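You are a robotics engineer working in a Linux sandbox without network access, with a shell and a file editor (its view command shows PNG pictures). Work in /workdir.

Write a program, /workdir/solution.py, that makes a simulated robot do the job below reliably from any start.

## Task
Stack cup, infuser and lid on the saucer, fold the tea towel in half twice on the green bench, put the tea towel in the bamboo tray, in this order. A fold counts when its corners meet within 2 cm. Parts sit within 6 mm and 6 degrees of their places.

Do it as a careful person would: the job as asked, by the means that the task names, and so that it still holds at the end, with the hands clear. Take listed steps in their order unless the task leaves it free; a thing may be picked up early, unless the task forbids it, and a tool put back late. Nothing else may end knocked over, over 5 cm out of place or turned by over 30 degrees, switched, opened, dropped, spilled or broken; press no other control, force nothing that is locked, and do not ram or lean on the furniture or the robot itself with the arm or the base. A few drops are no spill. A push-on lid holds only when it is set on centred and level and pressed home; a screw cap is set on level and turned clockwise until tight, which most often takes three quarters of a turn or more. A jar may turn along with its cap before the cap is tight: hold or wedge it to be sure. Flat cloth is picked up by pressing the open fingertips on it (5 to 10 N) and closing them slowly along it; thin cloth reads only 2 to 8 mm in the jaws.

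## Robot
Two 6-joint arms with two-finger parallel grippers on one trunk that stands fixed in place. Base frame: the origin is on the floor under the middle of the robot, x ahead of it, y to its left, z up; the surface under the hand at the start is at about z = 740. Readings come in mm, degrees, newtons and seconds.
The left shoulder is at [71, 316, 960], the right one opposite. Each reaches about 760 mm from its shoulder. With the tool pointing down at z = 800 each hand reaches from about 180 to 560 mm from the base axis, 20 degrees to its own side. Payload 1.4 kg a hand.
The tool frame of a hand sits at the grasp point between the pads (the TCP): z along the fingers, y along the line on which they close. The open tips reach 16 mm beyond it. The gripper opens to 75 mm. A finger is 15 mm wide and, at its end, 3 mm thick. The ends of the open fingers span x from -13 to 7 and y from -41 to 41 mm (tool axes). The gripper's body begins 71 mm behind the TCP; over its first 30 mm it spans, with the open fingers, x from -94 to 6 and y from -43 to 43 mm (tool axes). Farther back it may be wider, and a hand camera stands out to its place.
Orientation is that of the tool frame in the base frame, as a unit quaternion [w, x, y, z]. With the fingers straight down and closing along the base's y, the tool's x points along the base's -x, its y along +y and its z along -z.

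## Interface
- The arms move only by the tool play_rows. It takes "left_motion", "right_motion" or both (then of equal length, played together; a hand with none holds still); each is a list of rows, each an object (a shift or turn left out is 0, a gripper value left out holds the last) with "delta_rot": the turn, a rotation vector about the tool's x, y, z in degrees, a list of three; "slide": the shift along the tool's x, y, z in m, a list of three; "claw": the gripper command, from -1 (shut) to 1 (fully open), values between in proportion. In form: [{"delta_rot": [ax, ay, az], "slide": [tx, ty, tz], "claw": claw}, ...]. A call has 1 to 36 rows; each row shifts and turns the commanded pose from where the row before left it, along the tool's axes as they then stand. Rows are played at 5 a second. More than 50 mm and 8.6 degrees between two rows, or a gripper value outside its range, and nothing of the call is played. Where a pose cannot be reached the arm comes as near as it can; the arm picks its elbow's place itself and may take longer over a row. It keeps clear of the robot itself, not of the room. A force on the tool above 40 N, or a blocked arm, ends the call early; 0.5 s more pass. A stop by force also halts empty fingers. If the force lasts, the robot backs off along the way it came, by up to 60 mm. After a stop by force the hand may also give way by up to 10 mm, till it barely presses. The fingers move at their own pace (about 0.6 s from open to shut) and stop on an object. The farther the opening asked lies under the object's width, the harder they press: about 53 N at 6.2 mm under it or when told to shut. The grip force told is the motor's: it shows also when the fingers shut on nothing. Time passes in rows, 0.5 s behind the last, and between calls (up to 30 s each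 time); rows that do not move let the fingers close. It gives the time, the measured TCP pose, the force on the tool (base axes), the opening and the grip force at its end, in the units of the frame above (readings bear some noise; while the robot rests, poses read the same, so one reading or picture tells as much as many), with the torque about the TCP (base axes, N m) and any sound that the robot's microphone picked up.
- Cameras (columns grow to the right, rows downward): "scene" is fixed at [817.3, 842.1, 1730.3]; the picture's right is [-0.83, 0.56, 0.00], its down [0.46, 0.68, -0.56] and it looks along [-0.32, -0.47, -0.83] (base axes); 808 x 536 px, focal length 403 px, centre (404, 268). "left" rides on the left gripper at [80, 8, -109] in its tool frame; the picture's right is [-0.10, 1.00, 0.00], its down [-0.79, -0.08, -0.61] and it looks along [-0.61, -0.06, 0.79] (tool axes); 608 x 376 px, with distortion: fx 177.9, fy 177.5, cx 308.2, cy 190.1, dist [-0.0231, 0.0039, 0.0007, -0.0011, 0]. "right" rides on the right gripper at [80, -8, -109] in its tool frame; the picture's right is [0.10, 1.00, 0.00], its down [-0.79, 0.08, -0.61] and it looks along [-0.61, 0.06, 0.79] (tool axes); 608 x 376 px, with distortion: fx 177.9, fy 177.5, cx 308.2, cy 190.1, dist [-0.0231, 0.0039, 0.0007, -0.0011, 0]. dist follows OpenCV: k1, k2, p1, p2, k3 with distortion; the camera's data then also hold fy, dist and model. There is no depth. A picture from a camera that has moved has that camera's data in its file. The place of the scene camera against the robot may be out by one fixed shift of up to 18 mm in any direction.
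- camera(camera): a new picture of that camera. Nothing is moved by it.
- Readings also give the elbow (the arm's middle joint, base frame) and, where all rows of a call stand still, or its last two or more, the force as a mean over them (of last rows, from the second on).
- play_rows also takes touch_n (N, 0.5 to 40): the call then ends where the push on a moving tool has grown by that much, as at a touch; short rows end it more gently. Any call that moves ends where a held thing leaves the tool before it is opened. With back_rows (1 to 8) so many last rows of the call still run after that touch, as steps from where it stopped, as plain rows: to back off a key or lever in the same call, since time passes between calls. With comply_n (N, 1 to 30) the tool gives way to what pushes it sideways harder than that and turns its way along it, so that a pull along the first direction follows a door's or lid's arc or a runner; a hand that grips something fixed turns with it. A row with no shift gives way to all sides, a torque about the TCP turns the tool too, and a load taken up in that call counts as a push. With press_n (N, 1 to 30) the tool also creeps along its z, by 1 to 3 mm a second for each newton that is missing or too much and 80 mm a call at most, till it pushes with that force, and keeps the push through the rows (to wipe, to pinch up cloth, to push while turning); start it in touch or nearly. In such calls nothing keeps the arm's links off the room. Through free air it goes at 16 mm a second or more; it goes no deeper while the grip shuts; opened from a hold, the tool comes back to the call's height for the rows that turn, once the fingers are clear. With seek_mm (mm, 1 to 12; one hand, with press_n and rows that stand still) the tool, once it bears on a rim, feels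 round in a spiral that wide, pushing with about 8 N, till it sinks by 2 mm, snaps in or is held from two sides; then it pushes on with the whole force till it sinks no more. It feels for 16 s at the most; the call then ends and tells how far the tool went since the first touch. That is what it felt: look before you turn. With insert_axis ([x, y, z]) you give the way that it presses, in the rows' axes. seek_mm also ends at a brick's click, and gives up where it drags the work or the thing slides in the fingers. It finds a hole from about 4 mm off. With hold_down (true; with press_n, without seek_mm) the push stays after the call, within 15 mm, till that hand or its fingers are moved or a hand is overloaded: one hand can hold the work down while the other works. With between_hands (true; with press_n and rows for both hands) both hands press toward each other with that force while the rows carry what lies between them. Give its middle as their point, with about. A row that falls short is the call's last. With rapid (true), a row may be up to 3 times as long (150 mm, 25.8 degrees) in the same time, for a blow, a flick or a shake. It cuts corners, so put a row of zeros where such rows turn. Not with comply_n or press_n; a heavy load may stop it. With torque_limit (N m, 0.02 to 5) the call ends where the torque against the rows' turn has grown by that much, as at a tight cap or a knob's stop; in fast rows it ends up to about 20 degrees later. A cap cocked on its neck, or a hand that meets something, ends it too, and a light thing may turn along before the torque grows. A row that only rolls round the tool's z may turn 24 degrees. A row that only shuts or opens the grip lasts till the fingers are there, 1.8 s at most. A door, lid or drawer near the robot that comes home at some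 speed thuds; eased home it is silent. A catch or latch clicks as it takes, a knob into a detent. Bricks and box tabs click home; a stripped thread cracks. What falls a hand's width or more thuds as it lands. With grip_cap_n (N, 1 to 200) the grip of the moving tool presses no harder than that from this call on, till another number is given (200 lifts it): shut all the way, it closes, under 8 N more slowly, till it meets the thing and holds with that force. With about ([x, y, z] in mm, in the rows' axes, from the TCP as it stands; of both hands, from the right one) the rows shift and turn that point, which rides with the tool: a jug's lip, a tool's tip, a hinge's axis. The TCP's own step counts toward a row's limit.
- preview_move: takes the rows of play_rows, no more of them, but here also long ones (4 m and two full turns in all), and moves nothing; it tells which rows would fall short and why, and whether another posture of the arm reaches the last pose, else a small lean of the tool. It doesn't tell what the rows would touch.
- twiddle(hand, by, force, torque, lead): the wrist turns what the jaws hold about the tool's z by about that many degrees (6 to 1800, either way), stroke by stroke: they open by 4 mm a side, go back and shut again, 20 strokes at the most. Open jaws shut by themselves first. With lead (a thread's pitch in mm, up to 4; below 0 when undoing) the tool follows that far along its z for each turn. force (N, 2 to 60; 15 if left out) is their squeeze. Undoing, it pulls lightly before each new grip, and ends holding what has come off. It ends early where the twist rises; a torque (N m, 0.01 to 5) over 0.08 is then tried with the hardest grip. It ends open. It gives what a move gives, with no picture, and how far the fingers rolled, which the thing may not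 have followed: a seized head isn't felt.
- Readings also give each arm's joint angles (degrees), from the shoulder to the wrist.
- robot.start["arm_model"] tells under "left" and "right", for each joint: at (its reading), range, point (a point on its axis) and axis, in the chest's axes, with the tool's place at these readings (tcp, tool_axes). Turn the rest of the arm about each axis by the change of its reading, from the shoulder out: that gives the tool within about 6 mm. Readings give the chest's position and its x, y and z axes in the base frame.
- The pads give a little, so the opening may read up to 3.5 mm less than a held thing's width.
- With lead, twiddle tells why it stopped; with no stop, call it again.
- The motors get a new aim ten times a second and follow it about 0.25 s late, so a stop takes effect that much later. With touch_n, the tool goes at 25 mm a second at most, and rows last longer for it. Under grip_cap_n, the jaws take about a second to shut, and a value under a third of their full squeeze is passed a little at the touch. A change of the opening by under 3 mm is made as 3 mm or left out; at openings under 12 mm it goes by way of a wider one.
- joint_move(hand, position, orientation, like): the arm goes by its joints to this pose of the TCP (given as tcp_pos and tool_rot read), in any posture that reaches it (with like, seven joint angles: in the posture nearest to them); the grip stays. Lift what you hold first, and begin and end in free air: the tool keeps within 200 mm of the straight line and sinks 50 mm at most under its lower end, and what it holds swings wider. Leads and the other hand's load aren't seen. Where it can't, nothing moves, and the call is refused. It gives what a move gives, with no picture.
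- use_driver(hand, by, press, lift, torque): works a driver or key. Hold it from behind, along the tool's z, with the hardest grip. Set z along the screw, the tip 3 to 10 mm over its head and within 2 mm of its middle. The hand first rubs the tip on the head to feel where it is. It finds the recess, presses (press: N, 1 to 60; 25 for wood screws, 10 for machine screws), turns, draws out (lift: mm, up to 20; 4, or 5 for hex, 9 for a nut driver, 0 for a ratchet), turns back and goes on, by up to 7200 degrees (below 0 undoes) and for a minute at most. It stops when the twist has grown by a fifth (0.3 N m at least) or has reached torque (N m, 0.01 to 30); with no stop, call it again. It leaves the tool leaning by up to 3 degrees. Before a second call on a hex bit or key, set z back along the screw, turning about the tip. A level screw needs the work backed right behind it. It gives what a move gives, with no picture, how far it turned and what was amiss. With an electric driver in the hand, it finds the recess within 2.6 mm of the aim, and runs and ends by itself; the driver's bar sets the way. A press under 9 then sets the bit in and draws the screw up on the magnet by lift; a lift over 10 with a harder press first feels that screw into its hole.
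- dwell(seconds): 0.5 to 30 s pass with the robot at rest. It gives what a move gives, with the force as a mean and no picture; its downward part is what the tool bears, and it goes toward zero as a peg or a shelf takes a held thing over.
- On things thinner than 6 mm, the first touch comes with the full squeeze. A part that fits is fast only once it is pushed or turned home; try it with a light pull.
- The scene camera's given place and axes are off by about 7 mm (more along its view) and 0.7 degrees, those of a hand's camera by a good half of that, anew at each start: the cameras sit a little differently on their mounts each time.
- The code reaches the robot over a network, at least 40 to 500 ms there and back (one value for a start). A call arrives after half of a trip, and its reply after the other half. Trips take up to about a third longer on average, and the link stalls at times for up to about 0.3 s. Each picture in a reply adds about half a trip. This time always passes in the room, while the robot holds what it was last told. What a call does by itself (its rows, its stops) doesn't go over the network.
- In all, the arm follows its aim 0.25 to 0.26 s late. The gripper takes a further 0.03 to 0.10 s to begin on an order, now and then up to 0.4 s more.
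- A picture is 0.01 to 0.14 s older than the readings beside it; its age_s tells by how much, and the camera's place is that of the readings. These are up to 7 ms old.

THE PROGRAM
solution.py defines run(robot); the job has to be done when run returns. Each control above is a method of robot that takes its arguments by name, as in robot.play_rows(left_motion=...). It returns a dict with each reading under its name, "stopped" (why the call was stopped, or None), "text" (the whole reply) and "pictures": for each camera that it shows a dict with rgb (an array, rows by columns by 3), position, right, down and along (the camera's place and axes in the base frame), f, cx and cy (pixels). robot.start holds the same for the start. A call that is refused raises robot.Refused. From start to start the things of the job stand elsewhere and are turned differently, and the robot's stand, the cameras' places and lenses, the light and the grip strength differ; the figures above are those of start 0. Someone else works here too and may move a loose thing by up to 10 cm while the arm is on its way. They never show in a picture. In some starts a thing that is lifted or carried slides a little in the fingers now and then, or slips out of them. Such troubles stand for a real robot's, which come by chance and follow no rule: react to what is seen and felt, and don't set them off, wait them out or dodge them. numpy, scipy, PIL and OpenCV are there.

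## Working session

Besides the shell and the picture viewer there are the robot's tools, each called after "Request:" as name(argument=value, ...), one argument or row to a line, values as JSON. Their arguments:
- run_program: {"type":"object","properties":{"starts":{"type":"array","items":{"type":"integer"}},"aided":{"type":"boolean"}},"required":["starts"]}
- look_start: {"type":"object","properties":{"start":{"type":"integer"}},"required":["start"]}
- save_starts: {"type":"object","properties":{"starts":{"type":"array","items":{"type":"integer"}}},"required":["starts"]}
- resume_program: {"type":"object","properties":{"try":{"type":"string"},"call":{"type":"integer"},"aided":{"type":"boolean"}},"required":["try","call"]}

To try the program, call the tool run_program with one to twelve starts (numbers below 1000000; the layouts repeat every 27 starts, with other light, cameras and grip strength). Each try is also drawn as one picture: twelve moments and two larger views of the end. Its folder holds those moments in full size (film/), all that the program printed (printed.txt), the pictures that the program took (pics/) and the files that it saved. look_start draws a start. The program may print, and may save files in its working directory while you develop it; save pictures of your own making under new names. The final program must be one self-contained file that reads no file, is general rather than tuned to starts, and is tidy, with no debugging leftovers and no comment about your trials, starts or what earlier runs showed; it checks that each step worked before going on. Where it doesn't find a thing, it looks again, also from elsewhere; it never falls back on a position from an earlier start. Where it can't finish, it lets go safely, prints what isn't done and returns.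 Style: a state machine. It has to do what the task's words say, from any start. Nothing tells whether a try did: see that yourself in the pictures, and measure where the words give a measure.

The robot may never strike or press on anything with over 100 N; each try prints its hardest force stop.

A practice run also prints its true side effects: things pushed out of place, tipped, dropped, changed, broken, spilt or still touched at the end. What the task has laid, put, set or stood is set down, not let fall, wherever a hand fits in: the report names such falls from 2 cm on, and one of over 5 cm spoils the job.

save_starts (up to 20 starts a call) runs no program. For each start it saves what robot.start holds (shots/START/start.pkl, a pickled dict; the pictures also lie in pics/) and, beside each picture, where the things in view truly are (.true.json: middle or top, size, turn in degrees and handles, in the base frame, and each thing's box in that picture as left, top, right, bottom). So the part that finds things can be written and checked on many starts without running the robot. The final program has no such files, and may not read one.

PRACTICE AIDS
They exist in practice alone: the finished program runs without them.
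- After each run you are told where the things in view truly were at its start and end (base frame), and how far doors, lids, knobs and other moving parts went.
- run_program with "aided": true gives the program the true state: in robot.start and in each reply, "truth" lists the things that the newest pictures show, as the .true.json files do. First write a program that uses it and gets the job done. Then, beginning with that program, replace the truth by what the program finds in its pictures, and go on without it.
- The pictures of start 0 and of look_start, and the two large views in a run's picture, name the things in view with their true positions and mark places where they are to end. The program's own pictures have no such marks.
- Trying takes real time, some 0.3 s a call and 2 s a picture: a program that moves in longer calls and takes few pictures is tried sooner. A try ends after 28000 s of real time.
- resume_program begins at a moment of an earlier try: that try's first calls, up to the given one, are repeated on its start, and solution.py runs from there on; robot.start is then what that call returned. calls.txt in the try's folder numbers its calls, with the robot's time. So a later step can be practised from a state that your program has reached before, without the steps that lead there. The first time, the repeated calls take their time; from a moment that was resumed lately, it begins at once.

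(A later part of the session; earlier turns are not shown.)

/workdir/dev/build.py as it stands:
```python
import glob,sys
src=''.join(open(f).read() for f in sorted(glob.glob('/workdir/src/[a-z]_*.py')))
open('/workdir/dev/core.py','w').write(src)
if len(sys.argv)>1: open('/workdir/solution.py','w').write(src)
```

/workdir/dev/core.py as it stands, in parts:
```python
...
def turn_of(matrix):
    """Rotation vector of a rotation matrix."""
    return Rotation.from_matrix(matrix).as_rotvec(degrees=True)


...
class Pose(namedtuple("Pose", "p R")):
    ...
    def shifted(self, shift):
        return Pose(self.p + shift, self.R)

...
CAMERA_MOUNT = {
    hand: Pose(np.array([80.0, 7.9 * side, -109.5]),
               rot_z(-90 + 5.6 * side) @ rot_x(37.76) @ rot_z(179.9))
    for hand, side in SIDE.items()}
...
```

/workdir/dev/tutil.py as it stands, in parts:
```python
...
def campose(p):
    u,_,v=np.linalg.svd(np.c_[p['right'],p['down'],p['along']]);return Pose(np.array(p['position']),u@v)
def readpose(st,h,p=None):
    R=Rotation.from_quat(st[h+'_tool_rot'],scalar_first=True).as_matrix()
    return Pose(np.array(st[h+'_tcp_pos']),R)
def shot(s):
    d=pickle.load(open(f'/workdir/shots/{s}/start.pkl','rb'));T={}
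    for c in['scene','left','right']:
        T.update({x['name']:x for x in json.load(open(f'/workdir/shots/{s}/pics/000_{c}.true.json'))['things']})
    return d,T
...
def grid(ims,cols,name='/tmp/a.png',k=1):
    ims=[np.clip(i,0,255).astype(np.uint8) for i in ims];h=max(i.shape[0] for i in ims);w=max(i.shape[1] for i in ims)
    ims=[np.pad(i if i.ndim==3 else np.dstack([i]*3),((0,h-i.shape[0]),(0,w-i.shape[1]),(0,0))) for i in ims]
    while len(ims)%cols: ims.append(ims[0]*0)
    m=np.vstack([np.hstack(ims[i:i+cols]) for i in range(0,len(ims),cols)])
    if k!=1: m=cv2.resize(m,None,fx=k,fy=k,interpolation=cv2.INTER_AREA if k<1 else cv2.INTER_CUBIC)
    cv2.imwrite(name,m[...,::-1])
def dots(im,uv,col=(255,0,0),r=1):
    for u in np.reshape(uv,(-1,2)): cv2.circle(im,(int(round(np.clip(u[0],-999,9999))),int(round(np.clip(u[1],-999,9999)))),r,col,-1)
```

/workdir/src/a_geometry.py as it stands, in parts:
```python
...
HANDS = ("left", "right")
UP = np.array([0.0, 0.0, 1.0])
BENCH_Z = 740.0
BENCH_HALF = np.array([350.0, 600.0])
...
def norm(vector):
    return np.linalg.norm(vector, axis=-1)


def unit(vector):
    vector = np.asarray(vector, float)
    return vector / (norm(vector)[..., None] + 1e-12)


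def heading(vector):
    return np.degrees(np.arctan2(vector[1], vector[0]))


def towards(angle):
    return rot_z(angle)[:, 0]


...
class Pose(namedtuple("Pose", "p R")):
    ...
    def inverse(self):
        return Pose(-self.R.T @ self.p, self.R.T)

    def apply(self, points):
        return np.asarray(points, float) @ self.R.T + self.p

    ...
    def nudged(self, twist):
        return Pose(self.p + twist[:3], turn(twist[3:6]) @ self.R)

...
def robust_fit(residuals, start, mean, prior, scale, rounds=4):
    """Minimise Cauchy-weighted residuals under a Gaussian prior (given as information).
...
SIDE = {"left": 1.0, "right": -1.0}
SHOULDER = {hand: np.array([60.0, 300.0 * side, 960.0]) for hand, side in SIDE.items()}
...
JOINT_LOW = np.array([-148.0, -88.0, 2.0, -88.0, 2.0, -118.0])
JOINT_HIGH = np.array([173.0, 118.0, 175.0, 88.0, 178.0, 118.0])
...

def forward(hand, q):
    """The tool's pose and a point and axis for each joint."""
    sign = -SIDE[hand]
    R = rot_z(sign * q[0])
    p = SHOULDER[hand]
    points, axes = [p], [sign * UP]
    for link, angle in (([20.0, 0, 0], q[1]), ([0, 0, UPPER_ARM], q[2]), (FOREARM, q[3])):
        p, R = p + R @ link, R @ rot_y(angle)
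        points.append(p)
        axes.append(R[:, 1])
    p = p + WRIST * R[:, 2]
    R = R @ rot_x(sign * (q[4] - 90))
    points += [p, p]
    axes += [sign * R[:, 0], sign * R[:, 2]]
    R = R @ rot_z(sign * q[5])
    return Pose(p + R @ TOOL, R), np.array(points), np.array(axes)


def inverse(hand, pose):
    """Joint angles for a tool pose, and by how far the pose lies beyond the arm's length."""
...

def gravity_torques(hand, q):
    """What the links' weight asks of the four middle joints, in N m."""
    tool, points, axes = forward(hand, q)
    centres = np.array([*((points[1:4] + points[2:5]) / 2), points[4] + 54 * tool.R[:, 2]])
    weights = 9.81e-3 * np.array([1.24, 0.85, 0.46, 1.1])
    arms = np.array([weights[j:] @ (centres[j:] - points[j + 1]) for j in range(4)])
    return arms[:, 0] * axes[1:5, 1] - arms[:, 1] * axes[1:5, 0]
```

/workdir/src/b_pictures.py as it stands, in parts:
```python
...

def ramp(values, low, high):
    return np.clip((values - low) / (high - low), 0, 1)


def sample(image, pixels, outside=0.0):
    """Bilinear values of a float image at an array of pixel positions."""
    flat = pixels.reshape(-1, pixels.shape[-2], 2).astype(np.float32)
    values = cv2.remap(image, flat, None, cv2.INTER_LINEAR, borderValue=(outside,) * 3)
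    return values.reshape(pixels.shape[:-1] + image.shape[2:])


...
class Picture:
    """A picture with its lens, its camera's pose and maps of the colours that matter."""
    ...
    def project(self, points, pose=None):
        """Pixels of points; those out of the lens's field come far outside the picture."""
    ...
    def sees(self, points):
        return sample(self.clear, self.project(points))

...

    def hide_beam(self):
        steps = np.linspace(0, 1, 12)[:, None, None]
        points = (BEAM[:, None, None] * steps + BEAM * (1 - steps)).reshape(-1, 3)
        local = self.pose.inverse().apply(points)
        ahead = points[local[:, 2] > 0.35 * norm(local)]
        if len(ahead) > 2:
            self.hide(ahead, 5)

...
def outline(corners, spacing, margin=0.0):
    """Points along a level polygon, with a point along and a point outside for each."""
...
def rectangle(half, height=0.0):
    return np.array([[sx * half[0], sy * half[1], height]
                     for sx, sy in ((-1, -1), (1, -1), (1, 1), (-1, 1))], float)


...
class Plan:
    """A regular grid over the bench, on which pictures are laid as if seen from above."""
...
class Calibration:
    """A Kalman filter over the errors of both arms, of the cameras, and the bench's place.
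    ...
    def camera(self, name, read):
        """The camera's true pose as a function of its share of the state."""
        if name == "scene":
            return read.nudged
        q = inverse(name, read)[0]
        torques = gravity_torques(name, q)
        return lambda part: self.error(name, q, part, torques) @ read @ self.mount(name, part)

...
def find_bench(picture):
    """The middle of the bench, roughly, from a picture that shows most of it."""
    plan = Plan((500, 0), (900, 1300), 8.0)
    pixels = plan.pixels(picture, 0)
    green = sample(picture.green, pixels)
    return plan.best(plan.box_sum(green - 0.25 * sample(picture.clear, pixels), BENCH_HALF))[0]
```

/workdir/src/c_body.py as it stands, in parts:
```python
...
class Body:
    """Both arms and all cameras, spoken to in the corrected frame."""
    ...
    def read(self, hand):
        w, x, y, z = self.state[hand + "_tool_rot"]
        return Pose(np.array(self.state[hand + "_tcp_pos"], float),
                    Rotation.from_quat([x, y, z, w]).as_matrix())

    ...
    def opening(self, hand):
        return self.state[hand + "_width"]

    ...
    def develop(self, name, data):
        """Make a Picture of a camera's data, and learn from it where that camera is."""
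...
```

View /tmp/a.png

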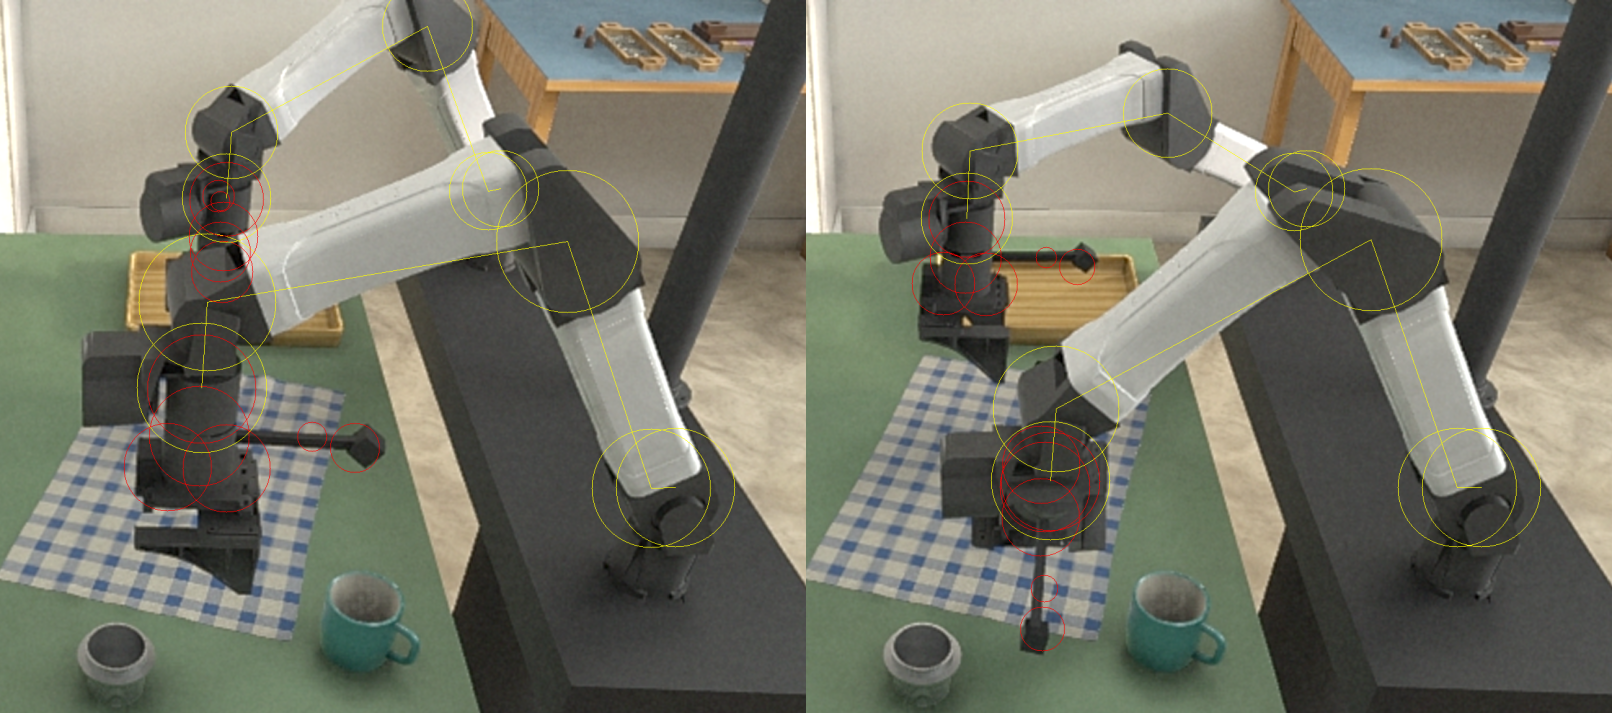

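```bash
cd /workdir
python3 - <<'E'
import re
f='/workdir/src/a_geometry.py';s=open(f).read()
s=s.replace('''def gravity_torques(hand, q):''','''def in_reach(hand, pose, spare=12.0):
    """Whether the arm can take this pose with some length, and a few degrees, to spare."""
    q, beyond = inverse(hand, pose)
    return beyond < -spare and (q > JOINT_LOW + 6).all() and (q < JOINT_HIGH - 6).all()


def bearing(hand, point):
    return heading(point[:2] - SHOULDER[hand][:2])


def balls(hand, pose, opening):
    """Balls (x, y, z, radius) that cover the fingers, the hand and the arm, in this order."""
    _, points, axes = forward(hand, inverse(hand, pose)[0])
    finger = FINGER_BALLS + [0, opening / 2, 0, 0]
    local = np.vstack([finger, finger * [1, -1, 1, 1], HAND_BALLS])
    steps = np.linspace(0, 1, 5)[:, None]
    arm = np.vstack([points[4] + 70 * SIDE[hand] * axes[4], points[4],
                     points[3] + steps * (points[2] - points[3]),
                     points[2] + steps * (points[1] - points[2])])
    radii = np.r_[local[:, 3], 38, 40, 45, 45, 50, 60, 60, 60, 45, 42, 42, 45]
    return np.c_[np.vstack([pose.apply(local[:, :3]), arm]), radii]


def gravity_torques(hand, q):''')
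s=s.replace('''

def forward(hand, q):''','''FINGER_BALLS = np.array([[-2, 2, 8, 8], [-9, 4, -12, 15], [-18, 10, -36, 22], [-26, 12, -55, 26]])
HAND_BALLS = np.array([[88, 0, -119, 20], [52, 0, -119, 12], [18, 0, -119, 14], [-44, 0, -122, 36],
                       [-20, 18, -84, 30], [-20, -18, -84, 30], [-68, 18, -84, 30],
                       [-68, -18, -84, 30]])
TOOL_BALLS = 2 * len(FINGER_BALLS) + len(HAND_BALLS)


def forward(hand, q):''')
open(f,'w').write(s)
f='/workdir/src/b_pictures.py';s=open(f).read()
s=s.replace('''    def hide_beam(self):''','''    def hide_balls(self, some):
        for *centre, radius in some:
            ray = centre - self.pose.p
            if ray @ self.pose.R[:, 2] > max(0.3 * norm(ray), radius):
                across = unit(np.cross(ray, self.pose.R[:, 1]))
                plane = np.array([across, np.cross(unit(ray), across)])
                self.hide(centre + (radius + 6) * CIRCLE[::6, :2] @ plane)

    def hide_beam(self):''')
s=s.replace('''

def ramp(values''','''CIRCLE = np.array([towards(angle) for angle in range(0, 360, 5)])


def ramp(values''',1)
open(f,'w').write(s)
E
cat > src/c_parts.py <<'E'


# ---------------------------------------------------------------------------- the tea set

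def rings(*circles, step=1):
    return np.vstack([radius * CIRCLE[::step] + height * UP for radius, height in circles])


class Part:
    """A round part. Its pose has the origin in the middle of its foot and z along its axis.

    profile: its outside as (radius, height) from the foot up. widest: the heights between which
    it is about as wide as it gets. patches: (colour, points) that it shows from any side, with x
    leading away from the camera. mouth: the circle of its opening."""

    def __init__(self, name, colour, profile, widest, patches, mouth=None):
        self.name, self.colour, self.mouth = name, colour, mouth
        profile = np.array(profile, float)
        self.radius, self.height = profile.max(0)
        self.surface = rings(*[a + (b - a) * t for a, b in zip(profile, profile[1:])
                               for t in np.linspace(0, 1, 2 + int(norm(b - a) / 6))])
        around = (self.radius + 9) * CIRCLE[::4]
        around[:, 2] = np.where(around[:, 0] > 0, widest[1], widest[0])
        self.patches = patches + [("other", around)]

    def shade(self, picture, colour):
        return 1 - getattr(picture, self.colour) if colour == "other" else getattr(picture, colour)

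    def likeness(self, pictures, places, level):
        """For each place, from 0 to 1, how much the pictures show this part standing there."""
        score = np.ones(len(places))
        for colour, points in self.patches:
            hits, seen = np.full(len(places), 0.02), np.full(len(places), 0.1)
            for picture in pictures:
                away = unit(places - picture.pose.p[:2])
                axes = np.stack([away, away[:, ::-1] * [-1, 1]], 1)
                xy = places[:, None] + np.einsum("sk,pkd->psd", points[:, :2], axes)
                z = np.broadcast_to(level + points[:, 2:], xy.shape[:2] + (1,))
                pixels = picture.project(np.concatenate([xy, z], -1))
                clear = sample(picture.clear, pixels)
                hits += (clear * sample(self.shade(picture, colour), pixels)).mean(1)
                seen += clear.mean(1)
            score *= hits / seen
        return score

    def search(self, pictures, plan, allowed=None, level=BENCH_Z):
        """The likeliest pose on a plan and its likeness."""
        places = plan.xy.reshape(-1, 2)
        if allowed is not None:
            places = places[allowed(places)]
        middles = np.c_[places, np.full(len(places), level + self.height / 2)]
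        bare = [np.maximum(sample(picture.green, picture.project(middles)),
                           1 - picture.sees(middles)) for picture in pictures]
        places = places[np.min(bare, axis=0) < 0.8]
        if not len(places):
            return None, 0.0
        score = self.likeness(pictures, places, level)
        return Pose(np.r_[places[np.argmax(score)], level], np.eye(3)), score.max()

    def contour(self, picture, pose):
        """The points of the surface that make up its outline in a picture, in their order."""
        pixels = picture.project(pose.apply(self.surface))
        offset = pixels - pixels[self.surface[:, 2] > 0.4 * self.height].mean(0)
        sector = ((heading(offset.T) + 180) // 6).astype(int)
        order = np.lexsort((norm(offset), sector))
        return self.surface[order[np.r_[np.diff(sector[order]) > 0, True]]]

    def edges(self, picture, pose, reach):
        """The surface points whose edges a picture shows, their pixels and normals, and how many
        points were in plain view."""
        rim = self.contour(picture, pose)
        beside = [rim + unit(np.roll(rim, -1, axis=0) - np.roll(rim, 1, axis=0)),
                  rim + unit(rim - self.height / 2 * UP)]
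        own = getattr(picture, self.colour)
        jobs = [(rim, beside, own, 1 - own)]
        if self is CUP:
            lip = rings(self.mouth, step=2)
            beside = [lip + np.cross(UP, lip) / 30, lip * [1.03, 1.03, 1]]
            jobs.append((lip, beside, 1 - picture.teal, ramp(picture.cool, -0.14, -0.04)))
        found, seen = [], 0
        for points, beside, inside, outside in jobs:
            rows, pixels, normal = picture.edges(pose.apply(points), pose.apply(beside),
                                                 inside, outside, reach, width=2.0)
            found.append((points[rows], pixels, normal))
            seen += (picture.sees(pose.apply(points)) > 0.5).sum()
        return *(np.vstack(column) for column in zip(*found)), seen

    def fit(self, pictures, pose, spread):
        """Refine a pose on the part's edges. spread: how far off it may be sideways, in height
        and in tilt. Returns the pose and the share of the edges in view that bear it out."""
        prior = np.diag(np.array([spread[0], spread[0], spread[1], spread[2], spread[2], 0.01]) ** -2.0)
        middle = Pose(0.7 * self.height * UP, np.eye(3))
        moved = lambda twist: (pose @ middle).nudged(twist) @ middle.inverse()
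        twist = np.zeros(6)
        for reach, scale in ((8, 3.0), (4, 1.5), (2, 0.6)):
            found = [self.edges(picture, moved(twist), reach) for picture in pictures]
            if sum(len(edges[0]) for edges in found) < 10:
                return pose, 0.0

            def residuals(twist):
                there = moved(twist)
                return np.concatenate([((picture.project(there.apply(points)) - pixels) * normal).sum(1)
                                       for picture, (points, pixels, normal, _) in zip(pictures, found)])

            twist = robust_fit(residuals, twist, 0, 4 * prior, scale)[0]
        return moved(twist), (abs(residuals(twist)) < 1.0).sum() / sum(edges[3] for edges in found)

    def hide(self, pictures, pose):
        for picture in pictures:
            if picture.sees(pose.apply(self.surface[::7])).any():
                picture.hide(pose.apply(self.surface), 1)


NEAR_SIDE = CIRCLE[24:49:4]
SAUCER = Part("saucer", "teal", [(34, 0), (61, 14), (62, 16)], (8, 16),
              [("teal", rings((55, 14), (42, 9), step=4))])
CUP = Part("cup", "teal", [(30, 0), (35, 10), (35.5, 72)], (0, 72),
           [("grey", rings((22, 72), (8, 72), step=8)),
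            ("teal", np.vstack([34 * NEAR_SIDE + height * UP for height in (25, 45, 65)]))],
           mouth=(31.5, 72))
INFUSER = Part("infuser", "grey", [(26.5, 0), (28.5, 43), (36, 44), (36, 46), (28.5, 47), (28.5, 58)],
               (0, 58), [("grey", rings((31, 46), step=4)), ("grey", rings((16, 58), step=8))],
               mouth=(26.3, 58))
LID = Part("lid", "teal", [(25, 0), (25, 4), (31, 5), (31, 8), (20, 12), (7, 16), (8.5, 24), (8.5, 31)],
           (0, 12), [("teal", rings((25, 8), (13, 12), step=6))])
E
git mv 2>/dev/null; mv src/c_body.py src/e_body.py; python3 dev/build.py
cat > /tmp/tp.py <<'E'
import sys;sys.path.insert(0,'/workdir/dev')
from tutil import *
N={'saucer':SAUCER,'infuser cup':CUP,'cup lid':LID,'steel infuser':INFUSER}
def true_foot(T,n):
    c=np.array(T[n]['centre'],float);c[2]=T[n]['foot_top_z'][0]
    return c-15*towards(T[n]['yaw']) if n=='infuser cup' else c
class R:pass
for s in range(int(sys.argv[1]),int(sys.argv[2])):
    d,T=shot(s);r=R();r.start=d;b=Body.__new__(Body);b.robot=r;b.state=d;b.chroma={}
    sc=Picture(d['pictures']['scene'],campose(d['pictures']['scene']));sc.hide_beam();b.calibration=Calibration(find_bench(sc))
    pics=[b.develop(n,d['pictures'][n]) for n in ('scene','left','right')]
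    for p,n in zip(pics,('scene','left','right')):
        for h in HANDS:
            B=balls(h,b.pose(h),75);p.hide_balls(B[TOOL_BALLS+2:] if h==n else B)
    bench=b.calibration.bench;plan=Plan(bench.p,BENCH_HALF-20,5.0);o=f'{s}';t0=time.time();taken=[]
    for n,part in N.items():
        pose,sc=part.search(pics,plan,lambda P:np.all([norm(P-q)>60 for q in taken]+[P[:,0]>0],axis=0))
        f,sh=part.fit(pics,pose,(8,.5,.1));part.hide(pics,f);taken.append(f.p[:2])
        t=bench.apply(true_foot(T,n)-T['green bench']['top'])
        o+=f' | {part.name} {sc:.2f} {norm(pose.p-t):3.0f} {sh:.2f} {norm(f.p-t):5.1f}'
    print(o,round(time.time()-t0,1))
E
python3 /tmp/tp.py 0 20 > /tmp/o1 & python3 /tmp/tp.py 20 40 > /tmp/o2; wait; cat /tmp/o1 /tmp/o2
```

```text
0 | saucer 0.91   9 0.69   2.1 | cup 0.75   6 0.39   2.1 | lid 0.74   4 0.97   5.5 | infuser 0.73   5 0.52   3.8 1.7
1 | saucer 0.94   7 0.53   7.1 | cup 0.59   5 0.26   8.3 | lid 0.84  11 0.92   8.4 | infuser 0.85   9 0.56   5.4 1.3
2 | saucer 0.93   5 0.86   2.0 | cup 0.78   3 0.33   2.6 | lid 0.93   3 0.56   2.9 | infuser 0.82   4 0.42   3.4 1.5
3 | saucer 0.88   6 0.67   0.7 | cup 0.66   7 0.29   1.7 | lid 0.90  10 0.59   3.7 | infuser 0.75  10 0.27  10.1 1.6
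4 | saucer 0.95   6 0.74   2.5 | cup 0.67   8 0.27   4.8 | lid 0.94   7 0.74   6.9 | infuser 0.88   5 0.62   6.1 1.5
5 | saucer 0.93   6 0.61   4.2 | cup 0.64   4 0.21   1.0 | lid 0.92   3 0.54   4.5 | infuser 0.60   6 0.33   4.7 1.6
6 | saucer 0.90   4 0.53   2.5 | cup 0.59   2 0.27   1.5 | lid 0.85   3 0.57   8.8 | infuser 0.88   6 0.56   8.6 1.5
7 | saucer 0.89   4 0.66   8.1 | cup 0.66   5 0.33   8.4 | lid 0.86   3 0.46   9.4 | infuser 0.80   9 0.67  11.3 1.5
8 | saucer 0.92   9 0.61   3.5 | cup 0.53  10 0.31   4.6 | lid 0.90   4 0.55   4.1 | infuser 0.82  11 0.50  10.2 1.4
9 | saucer 0.86  14 0.63  10.3 | cup 0.62  14 0.32  10.2 | lid 0.90  15 0.51  12.9 | infuser 0.89  13 0.42  10.4 1.6
10 | saucer 0.85   3 0.66   1.0 | cup 0.62   5 0.37   3.1 | lid 0.92   4 0.68   4.7 | infuser 0.80   7 0.78   7.4 1.6
11 | saucer 0.93   2 0.93   0.4 | cup 0.72   0 0.38   1.2 | lid 0.93   2 0.62   1.4 | infuser 0.80   3 0.62   1.1 1.5
12 | saucer 0.93   4 0.90   0.7 | cup 0.87   3 0.34   2.5 | lid 0.90   4 0.71   2.2 | infuser 0.85   3 0.46   1.2 1.5
13 | saucer 0.88   1 0.69   3.2 | cup 0.77   4 0.38   3.3 | lid 0.91   3 0.41   4.2 | infuser 0.88   5 0.39   3.0 1.5
14 | saucer 0.89   6 0.71   1.4 | cup 0.62   5 0.33   2.5 | lid 0.89   2 0.72   6.6 | infuser 0.88   4 0.53   6.1 1.5
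15 | saucer 0.82   3 0.44   1.5 | cup 0.56   9 0.26   9.9 | lid 0.83   2 0.44   1.8 | infuser 0.88   5 0.40   2.7 1.6
16 | saucer 0.92   2 0.65   2.6 | cup 0.68  10 0.36   2.3 | lid 0.92   7 0.60  10.6 | infuser 0.79   5 0.38   4.7 1.5
17 | saucer 0.92   3 0.56   3.6 | cup 0.62   5 0.33   2.6 | lid 0.90   6 0.58   8.1 | infuser 0.87   5 0.46   6.9 1.5
18 | saucer 0.93   4 0.76   2.5 | cup 0.57   4 0.35   0.7 | lid 0.91   3 0.59   4.2 | infuser 0.77   1 0.46   4.3 1.5
19 | saucer 0.90   3 0.56   1.1 | cup 0.73   2 0.32   1.9 | lid 0.88   2 0.52   5.7 | infuser 0.80   8 0.67  10.1 1.6
20 | saucer 0.93   5 0.47   4.6 | cup 0.60   6 0.25   3.5 | lid 0.92   5 0.51   2.6 | infuser 0.89   7 0.51   9.0 1.4
21 | saucer 0.92   2 0.58   1.2 | cup 0.60   4 0.26   2.0 | lid 0.89   3 0.57   7.1 | infuser 0.89   4 0.50   6.7 1.5
22 | saucer 0.90  10 0.41   4.8 | cup 0.74   7 0.29   4.6 | lid 0.88  13 0.56  12.7 | infuser 0.86  10 0.44  12.5 1.6
23 | saucer 0.82   2 0.75   2.9 | cup 0.74   3 0.31   3.6 | lid 0.87   2 0.48   3.7 | infuser 0.83   3 0.44   1.5 1.7
24 | saucer 0.90   2 0.44   1.7 | cup 0.76   6 0.28   1.4 | lid 0.89   3 0.59   2.5 | infuser 0.81   8 0.50   7.4 1.6
25 | saucer 0.93   3 0.66   5.3 | cup 0.57   8 0.31   5.9 | lid 0.92   7 0.66   3.8 | infuser 0.89   4 0.48   3.9 1.5
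26 | saucer 0.93   4 0.88   0.9 | cup 0.18 415 0.12 420.8 | lid 0.34 418 0.00 417.7 | infuser 0.90   3 0.56   3.7 1.3
27 | saucer 0.90   2 0.51   4.9 | cup 0.60   1 0.24   1.9 | lid 0.63  10 0.72  10.2 | infuser 0.68   4 0.40   8.5 1.5
28 | saucer 0.94  13 0.52  13.0 | cup 0.41  13 0.26  11.8 | lid 0.91  13 0.59  12.2 | infuser 0.79  11 0.45  11.2 1.4
29 | saucer 0.91   5 0.74   1.7 | cup 0.69   3 0.25   3.0 | lid 0.93   3 0.51   3.6 | infuser 0.86   1 0.38   7.4 1.6
30 | saucer 0.91   6 0.77   1.3 | cup 0.68   2 0.42   1.2 | lid 0.93   3 0.54   0.7 | infuser 0.82   3 0.50   3.6 1.5
31 | saucer 0.93   5 0.71   1.5 | cup 0.56   5 0.29   2.4 | lid 0.90   5 0.52   3.9 | infuser 0.82  11 0.47  11.6 1.5
32 | saucer 0.93   3 0.89   2.4 | cup 0.64   4 0.39   2.2 | lid 0.91   5 0.65   1.2 | infuser 0.73   2 0.44   0.5 1.6
33 | saucer 0.92  10 0.84   1.6 | cup 0.79   5 0.41   2.5 | lid 0.90   4 0.46   3.9 | infuser 0.88   2 0.43   1.5 1.4
34 | saucer 0.90   4 0.66   1.5 | cup 0.54   1 0.36   0.2 | lid 0.91   2 0.51   3.3 | infuser 0.85   5 0.39   5.3 1.6
35 | saucer 0.92   5 0.77   4.0 | cup 0.65   6 0.35   2.7 | lid 0.93   6 0.49   2.0 | infuser 0.82   7 0.41   5.8 1.7
36 | saucer 0.94   3 0.73   0.9 | cup 0.52   5 0.34   2.1 | lid 0.93   4 0.69   1.7 | infuser 0.84   2 0.40   2.1 1.4
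37 | saucer 0.85   2 0.65   1.9 | cup 0.55   4 0.33   1.3 | lid 0.85   5 0.52  11.1 | infuser 0.81   8 0.63  12.5 1.6
38 | saucer 0.95   4 0.80   3.5 | cup 0.69   6 0.36   2.8 | lid 0.91   6 0.62   3.3 | infuser 0.89   8 0.38   8.2 1.5
39 | saucer 0.92   6 0.76   1.3 | cup 0.74   8 0.23   8.5 | lid 0.88   8 0.64  13.1 | infuser 0.82   9 0.65  14.0 1.6
```

```bash
cd /workdir; cat >> dev/tutil.py <<'E'
NAMES={'saucer':'SAUCER','infuser cup':'CUP','cup lid':'LID','steel infuser':'INFUSER'}
def true_foot(T,n):
    c=np.array(T[n]['centre'],float);c[2]=T[n]['foot_top_z'][0]
    return c-15*towards(T[n]['yaw']) if n=='infuser cup' else c
def replay(run):
    import glob
    d=pickle.load(open(glob.glob(f'/workdir/runs/{run}*/data.pkl')[0],'rb'));st=d['start']
    class R:pass
    r=R();r.start=st;b=Body(r)
    for p in d['pics']:
        b.state=p['state'];yield b,p,b.develop(p['cam'],p)
def overlay(P,part,pose,k=4,half=70,reach=3,true=None):
    c=P.project(pose.apply([[0,0,part.height/2]]))[0].astype(int);o=c-half
    im=np.pad(np.clip(P.rgb*1.3,0,255).astype(np.uint8),((200,200),(200,200),(0,0)))[o[1]+200:o[1]+200+2*half,o[0]+200:o[0]+200+2*half]
    im=cv2.resize(im,None,fx=k,fy=k,interpolation=cv2.INTER_CUBIC);f=lambda uv:(uv-o+.5)*k-.5
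    dots(im,f(P.project(pose.apply(part.contour(P,pose)))),(255,255,0),1)
    if part.mouth: dots(im,f(P.project(pose.apply(rings(part.mouth,step=2)))),(255,255,0),1)
    dots(im,f(part.edges(P,pose,reach)[1]),(255,0,0),1)
    return np.ascontiguousarray(im[::-1,::-1])
E
cat > /tmp/tq.py <<'E'
import sys;sys.path.insert(0,'/workdir/dev')
from tutil import *
import core
ims=[]
for run,s in (('004_start24',24),('004_start2/',2)):
  T=shot(s)[1]
  for b,p,P in replay(run.rstrip('/') if s==24 else '004_start2/../004_start2/'[:10]+'/../004_start2/'[:0]) if s==24 else replay('004_start2/.'):
    if p['tag'] in NAMES:
        part=getattr(core,NAMES[p['tag']]);t=Pose(b.calibration.bench.apply(true_foot(T,p['tag'])-T['green bench']['top']),np.eye(3))
        f,sh=part.fit([P],t.shifted([4,-3,0]),(8,.5,.1));g,sg=part.fit([P],t.shifted([4,-3,0]),(8,5,4))
        print(s,part.name,f.p-t.p,round(sh,2),'free',g.p-t.p,turn_of(g.R),round(sg,2))
        if s==24: ims.append(overlay(P,part,f,k=3,half=55))
grid(ims,5)
E
python3 /tmp/tq.py
```

```text
24 cup [ 0.39 -0.72  0.07] 0.31 free [ 1.53 -1.68  4.26] [-1.11 -2.54  0.  ] 0.48
24 cup [-0.47 -0.21  0.11] 0.31 free [ 2.63 -0.3   2.57] [-0.61 -3.21  0.  ] 0.56
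24 saucer [-0.84  0.02  0.08] 1.0 free [-0.9   0.07  0.98] [ 0.19 -0.37 -0.  ] 1.0
24 saucer [-0.04  0.5   0.12] 1.0 free [-0.11  0.53  0.72] [-0.13 -0.09  0.  ] 1.0
24 saucer [1.   0.96 0.18] 0.83 free [0.23 1.17 1.14] [-0.19 -0.22  0.  ] 0.82
24 saucer [2.3  0.86 0.04] 0.54 free [ 4.44 -0.34 -0.52] [ 0.94 -0.14  0.  ] 0.52
24 lid [8.96 2.94 0.11] 1.0 free [7.38 2.88 3.62] [ 0.18 -0.5  -0.  ] 1.0
24 lid [ 4.37  0.61 -0.01] 0.95 free [4.03 0.55 0.56] [-0.31  1.11  0.  ] 0.95
24 lid [ 4. -3.  0.] 0.0 free [ 4. -3.  0.] [0. 0. 0.] 0.0
24 lid [-2.93 -0.43 -0.08] 0.55 free [ 2.17 -0.24 -2.18] [-0.51 -2.22 -0.  ] 0.57
24 infuser [0.97 0.35 0.03] 0.73 free [0.82 0.3  0.36] [-0.11 -0.05 -0.  ] 0.77
24 infuser [4.69 0.56 0.1 ] 0.78 free [3.72 0.49 1.02] [-0.27  0.36  0.  ] 0.77
24 infuser [ 4. -3.  0.] 0.0 free [ 4. -3.  0.] [0. 0. 0.] 0.0
24 infuser [3.66 0.11 0.04] 0.42 free [1.37 1.1  0.72] [ 0.73  1.06 -0.  ] 0.42Traceback (most recent call last):
  File "/tmp/tq.py", line 7, in <module>
    for b,p,P in replay(run.rstrip('/') if s==24 else '004_start2/../004_start2/'[:10]+'/../004_start2/'[:0]) if s==24 else replay('004_start2/.'):
                 ^^^^^^^^^^^^^^^^^^^^^^^^^^^^^^^^^^^^^^^^^^^^^^^^^^^^^^^^^^^^^^^^^^^^^^^^^^^^^^^^^^^^^^^^^^^^^^^^^^^^^^^^^^^^^^^^^^^^^^^^^^^^^^^^^
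  File "/workdir/dev/tutil.py", line 32, in replay
    d=pickle.load(open(glob.glob(f'/workdir/runs/{run}*/data.pkl')[0],'rb'));st=d['start']
                       ~~~~~~~~~~~~~~~~~~~~~~~~~~~~~~~~~~~~~~~~~~~^^^
IndexError: list index out of range
```

View /tmp/a.png

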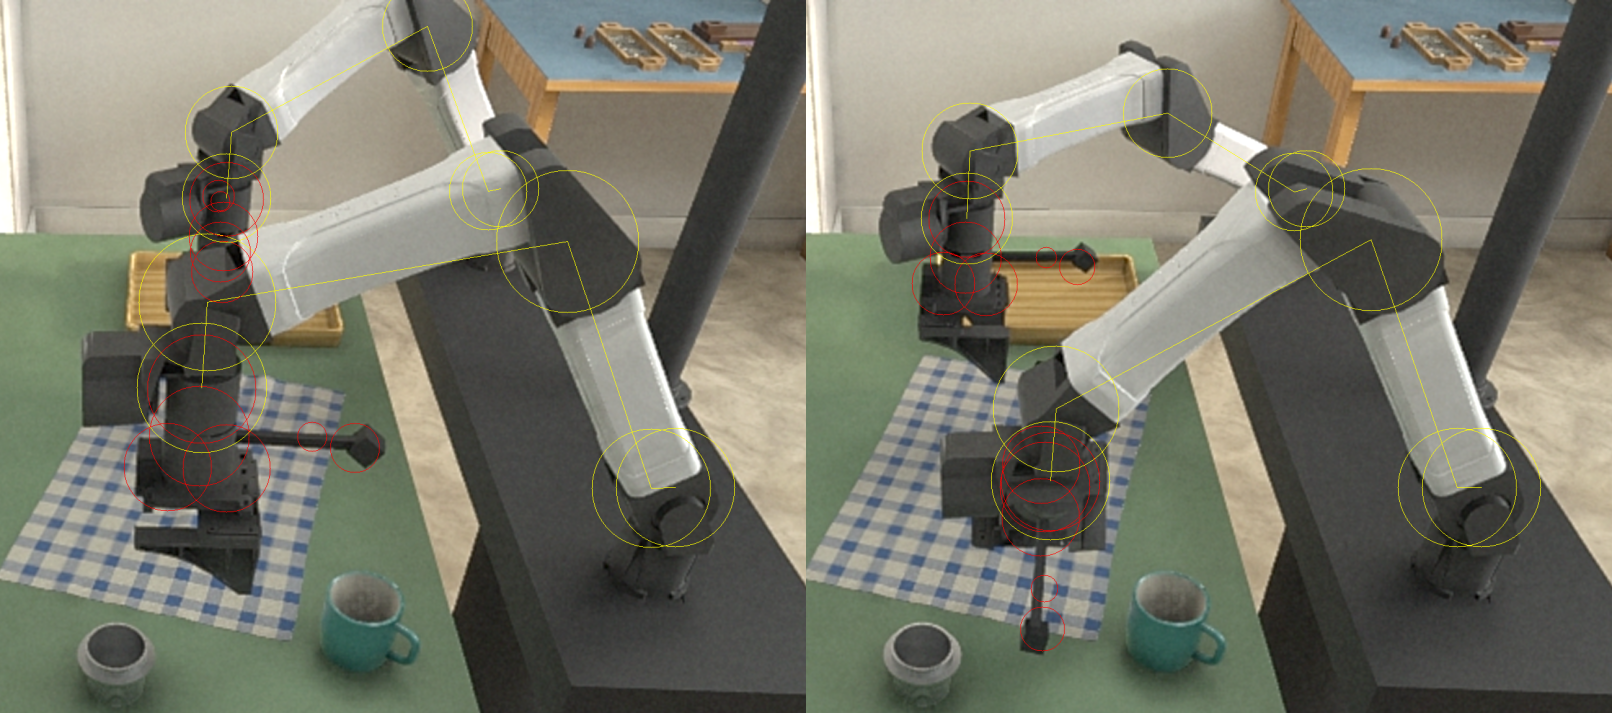

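```bash
cd /workdir; sed -i "s#glob.glob(f'/workdir/runs/{run}\*/data.pkl')\[0\]#sorted(glob.glob(f'/workdir/runs/{run}*/data.pkl'),key=len)[0]#" dev/tutil.py
cat > /tmp/tq.py <<'E'
import sys;sys.path.insert(0,'/workdir/dev')
from tutil import *
import core
ims=[]
for run,s in (('004_start24',24),('004_start2',2)):
  T=shot(s)[1]
  for b,p,P in replay(run):
    if p['tag'] in NAMES:
        part=getattr(core,NAMES[p['tag']]);t=Pose(b.calibration.bench.apply(true_foot(T,p['tag'])-T['green bench']['top']),np.eye(3))
        f,sh=part.fit([P],t.shifted([4,-3,0]),(8,.5,.1));g,sg=part.fit([P],t.shifted([4,-3,0]),(8,5,4))
        print(s,part.name,f.p-t.p,round(sh,2),'free',g.p-t.p,turn_of(g.R),round(sg,2),(b.read('left').inverse()@campose(p)).p,p['age_s'])
        if s==24: ims.append(overlay(P,part,f,k=3,half=55))
grid(ims,5)
for s in range(6):
    d,T=shot(s);m=readpose(d,'left').inverse()@campose(d['pictures']['left']);print(m.p,turn_of(m.R@CAMERA_MOUNT['left'].R.T))
E
python3 /tmp/tq.py
```

```text
24 cup [ 0.39 -0.72  0.07] 0.31 free [ 1.53 -1.68  4.26] [-1.11 -2.54  0.  ] 0.48 [  81.66    8.09 -109.25] 0.027
24 cup [-0.47 -0.21  0.11] 0.31 free [ 2.63 -0.3   2.57] [-0.61 -3.21  0.  ] 0.56 [  82.05    8.4  -109.41] 0.026
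24 saucer [-0.84  0.02  0.08] 1.0 free [-0.9   0.07  0.98] [ 0.19 -0.37 -0.  ] 1.0 [  81.66    7.84 -109.3 ] 0.039
24 saucer [-0.04  0.5   0.12] 1.0 free [-0.11  0.53  0.72] [-0.13 -0.09  0.  ] 1.0 [  81.23    7.9  -109.4 ] 0.042
24 saucer [1.   0.96 0.18] 0.83 free [0.23 1.17 1.14] [-0.19 -0.22  0.  ] 0.82 [  81.36    7.87 -109.73] 0.04
24 saucer [2.3  0.86 0.04] 0.54 free [ 4.44 -0.34 -0.52] [ 0.94 -0.14  0.  ] 0.52 [  81.35    7.79 -110.36] 0.026
24 lid [8.96 2.94 0.11] 1.0 free [7.38 2.88 3.62] [ 0.18 -0.5  -0.  ] 1.0 [  81.02    8.19 -109.83] 0.031
24 lid [ 4.37  0.61 -0.01] 0.95 free [4.03 0.55 0.56] [-0.31  1.11  0.  ] 0.95 [  81.41    8.11 -109.85] 0.034
24 lid [ 4. -3.  0.] 0.0 free [ 4. -3.  0.] [0. 0. 0.] 0.0 [  81.47    8.25 -109.74] 0.033
24 lid [-2.93 -0.43 -0.08] 0.55 free [ 2.17 -0.24 -2.18] [-0.51 -2.22 -0.  ] 0.57 [  80.9     8.21 -110.41] 0.022
24 infuser [0.97 0.35 0.03] 0.73 free [0.82 0.3  0.36] [-0.11 -0.05 -0.  ] 0.77 [  81.13    8.6  -110.08] 0.028
24 infuser [4.69 0.56 0.1 ] 0.78 free [3.72 0.49 1.02] [-0.27  0.36  0.  ] 0.77 [  81.18    7.76 -109.94] 0.047
24 infuser [ 4. -3.  0.] 0.0 free [ 4. -3.  0.] [0. 0. 0.] 0.0 [  81.45    7.82 -110.08] 0.043
24 infuser [3.66 0.11 0.04] 0.42 free [1.37 1.1  0.72] [ 0.73  1.06 -0.  ] 0.42 [  80.96    8.09 -110.01] 0.022
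2 cup [-0.63 -0.8   0.07] 0.35 free [1.52 0.07 3.82] [ 0.81 -2.54  0.  ] 0.5 [  79.84    6.98 -109.26] 0.024
2 saucer [-0.73 -0.45  0.1 ] 1.0 free [-0.82 -0.38  1.3 ] [ 0.53 -0.36  0.  ] 1.0 [  80.11    6.48 -109.3 ] 0.024
2 saucer [-0.19 -0.09  0.2 ] 0.95 free [-0.32 -0.1   1.41] [ 0.37 -0.47 -0.  ] 0.93 [  80.1     6.52 -108.94] 0.038
2 saucer [ 0.78 -0.04  0.17] 0.87 free [-0.1  -0.12  1.3 ] [ 0.03 -0.25 -0.  ] 0.85 [  79.91    6.74 -109.46] 0.044
2 saucer [1.65 0.3  0.19] 0.63 free [0.27 0.22 1.13] [ 0.1  -0.22 -0.  ] 0.63 [  80.07    6.9  -108.91] 0.045
2 lid [-0.49  0.02  0.04] 0.97 free [-0.88 -0.16  1.55] [0.28 0.   0.  ] 0.97 [  80.11    6.94 -109.14] 0.045
2 lid [-0.32  0.47  0.08] 1.0 free [-0.86  0.23  1.78] [-0.09 -0.13 -0.  ] 1.0 [  80.18    6.63 -109.5 ] 0.026
2 lid [2.13 2.   0.02] 0.57 free [ 2.34  2.27 -0.49] [ 0.9  -0.87 -0.  ] 0.57 [  80.61    6.79 -109.39] 0.018
2 lid [ 1.19  1.25 -0.01] 0.4 free [ 1.03  1.2  -0.09] [ 1.74 -1.99  0.  ] 0.5 [  80.2     6.68 -109.59] 0.033
2 infuser [0.58 0.91 0.06] 0.77 free [0.23 1.03 1.33] [ 0.12 -0.42 -0.  ] 0.78 [  79.8     6.25 -109.18] 0.033
2 infuser [1.03 0.22 0.15] 0.88 free [0.54 0.27 1.45] [ 0.05 -0.61 -0.  ] 0.88 [  79.93    6.76 -109.19] 0.015
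2 infuser [5.16 0.41 0.1 ] 0.65 free [1.92 0.74 1.71] [0.28 0.01 0.  ] 0.7 [  79.66    6.65 -109.29] 0.029
2 infuser [ 3.39  0.6  -0.03] 0.25 free [2.52 0.81 0.56] [0.36 1.86 0.  ] 0.32 [  80.06    6.84 -109.08] 0.044
[  81.01    7.32 -109.31] [-0.1  -0.02  0.09]
[  79.63    7.17 -109.31] [0.1  0.09 0.1 ]
[  79.64    6.86 -109.37] [ 0.12 -0.04  0.09]
[  79.99    6.62 -109.49] [ 0.09 -0.02  0.07]
[  78.52    7.83 -109.21] [-0.01  0.09 -0.  ]
[  79.45    9.02 -109.5 ] [ 0.    0.07 -0.07]
```

View /tmp/a.png

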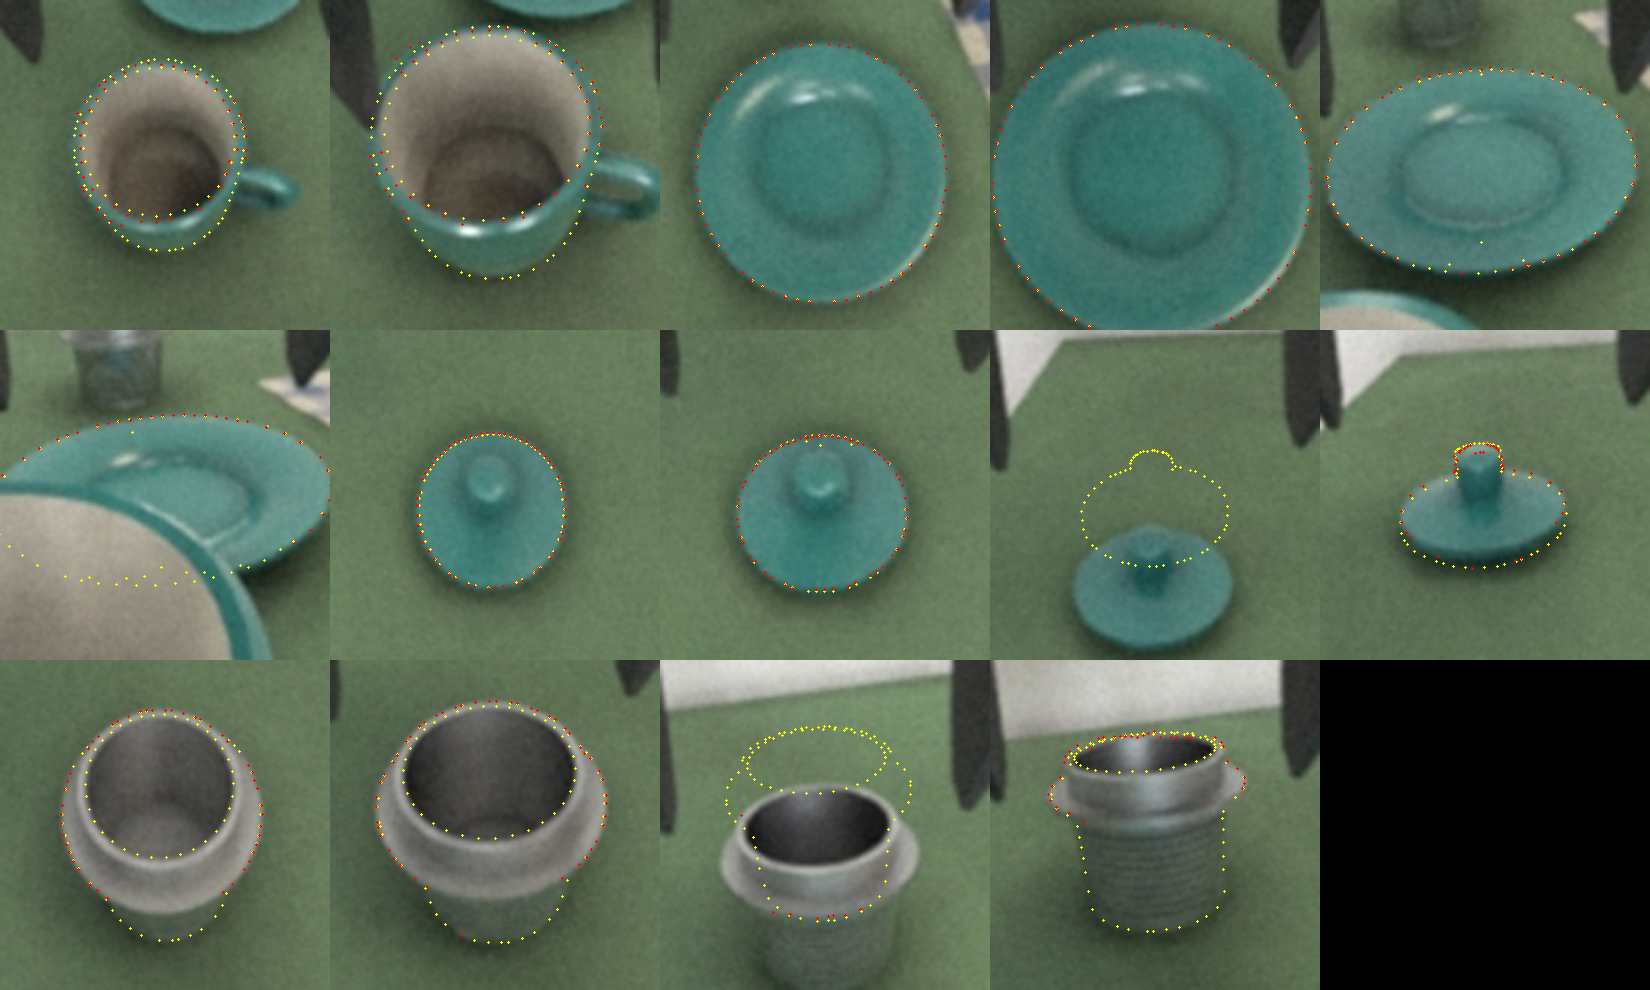

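```bash
cd /workdir; cat > /tmp/tr.py <<'E'
import sys;sys.path.insert(0,'/workdir/dev')
from tutil import *
ims=[];x0=None
for i,(b,p,P) in enumerate(replay('004_start24')):
    x=b.calibration.x.copy()
    if i>=52 and p['cam']=='left':
        q=inverse('left',b.read('left'))[0]
        print(i,p['tag'],q,gravity_torques('left',q),p['state']['left_wrist_force'],p['state']['stopped'],(x-x0)[:21].round(1),(x-x0)[48:])
    if i in(55,56,57,58,60,61):
        im=np.ascontiguousarray(P.rgb.astype(np.uint8));dots(im,P.project(b.calibration.bench.apply(outline(rectangle(BENCH_HALF),12)[0])));ims.append(im[::-1,::-1])
    x0=x
grid(ims,3,k=.8)
E
python3 /tmp/tr.py
```

```text
52 saucer [ 8.69 46.09 69.54 64.47 89.76 -0.14] [10.46  4.8  -0.    0.  ] [0.2, 0.4, 1.0] None [-0.  -0.  -0.   0.  -0.   0.  -0.   0.   0.   0.  -0.1  0.  -0.   0.  -0.   0.  -0.   0.  -0.  -0.  -0. ] [ 0.01 -0.   -0.  ]
53 saucer [  8.75  10.81 129.06  10.74  90.28   0.02] [ 6.2   4.73  0.76 -0.  ] [1.5, -0.2, -1.2] None [-0.  0.  0. -0.  0. -0. -0. -0.  0.  0. -0.  0. -0. -0.  0.  0.  0. -0.  0. -0.  0.] [ 0.01 -0.   -0.  ]
54 saucer [  8.67   6.8  146.19 -17.78  89.93  -0.11] [5.23 4.3  1.09 0.  ] [1.8, 0.2, -0.1] None [ 0.   0.  -0.  -0.1 -0.   0.   0.   0.  -0.  -0.  -0.   0.   0.4  0.  -0.  -0.  -0.   0.  -0.   0.   0. ] [ 0. -0.  0.]
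55 cup lid [-9.08 58.51 31.21 65.87 89.68 -0.56] [12.1   5.4   0.64  0.  ] [-6.7, -0.9, -0.4] None [ 0.1  0.1 -0.5  0.1  0.2 -0.1  0.   0.1 -0.   0.  -0.7 -0.7 -0.2 -0.1  0.   0.1  0.  -0.1  0.  -0.   0. ] [ 0.02  0.15 -0.  ]
56 cup lid [-8.89 68.03 28.71 65.72 90.08  0.38] [12.62  5.34  0.47 -0.  ] [2.0, 0.8, 0.3] None [-0.  -0.   0.   0.  -0.   0.  -0.  -0.   0.   0.   0.1  0.  -0.1  0.   0.   0.   0.  -0.   0.  -0.  -0. ] [ 0.02 -0.02 -0.  ]
57 cup lid [-8.98 36.43 90.89 22.92 90.09  0.38] [ 9.93  5.27  0.77 -0.  ] [4.5, 1.3, -0.7] None [0. 0. 0. 0. 0. 0. 0. 0. 0. 0. 0. 0. 0. 0. 0. 0. 0. 0. 0. 0. 0.] [0. 0. 0.]
58 cup lid [ -8.92  30.4  112.27  -7.61  89.93   0.05] [8.89 4.92 1.09 0.  ] [2.3, 0.2, -0.6] None [-0.  -0.  -0.1 -0.  -0.   0.   0.   0.  -0.  -0.  -0.1  0.1  0.4  0.  -0.  -0.1  0.   0.1  0.   0.   0. ] [ 0.08 -0.04 -0.01]
59 steel infuser [ 7.74 56.51 35.66 60.13 90.26  0.  ] [12.08  5.53  0.72 -0.  ] [-7.6, 0.8, -1.6] None [ 0.  -0.   0.   0.   0.  -0.  -0.  -0.   0.   0.  -0.1 -0.  -0.1 -0.  -0.   0.   0.  -0.  -0.  -0.  -0. ] [ 0.01  0.   -0.  ]
60 steel infuser [ 7.57 66.82 30.62 61.33 90.09 -0.27] [12.66  5.44  0.56 -0.  ] [-7.2, 0.0, -0.3] None [ 0.   0.  -0.1  0.  -0.  -0.  -0.  -0.  -0.   0.  -0.2  0.  -0.1  0.  -0.   0.   0.  -0.   0.  -0.  -0. ] [ 0.03 -0.01 -0.  ]
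61 steel infuser [ 7.54 39.37 86.94 24.42 89.92 -0.14] [10.27  5.29  0.76  0.  ] [2.9, -0.6, 0.0] None [0. 0. 0. 0. 0. 0. 0. 0. 0. 0. 0. 0. 0. 0. 0. 0. 0. 0. 0. 0. 0.] [0. 0. 0.]
62 steel infuser [  7.43  31.93 109.33  -6.02  90.     0.11] [ 9.14  4.99  1.09 -0.  ] [3.4, -0.8, -1.2] None [ 0.  -0.  -0.  -0.  -0.  -0.   0.   0.  -0.  -0.  -0.   0.   0.1  0.  -0.  -0.   0.   0.  -0.   0.   0. ] [ 0. -0. -0.]
```

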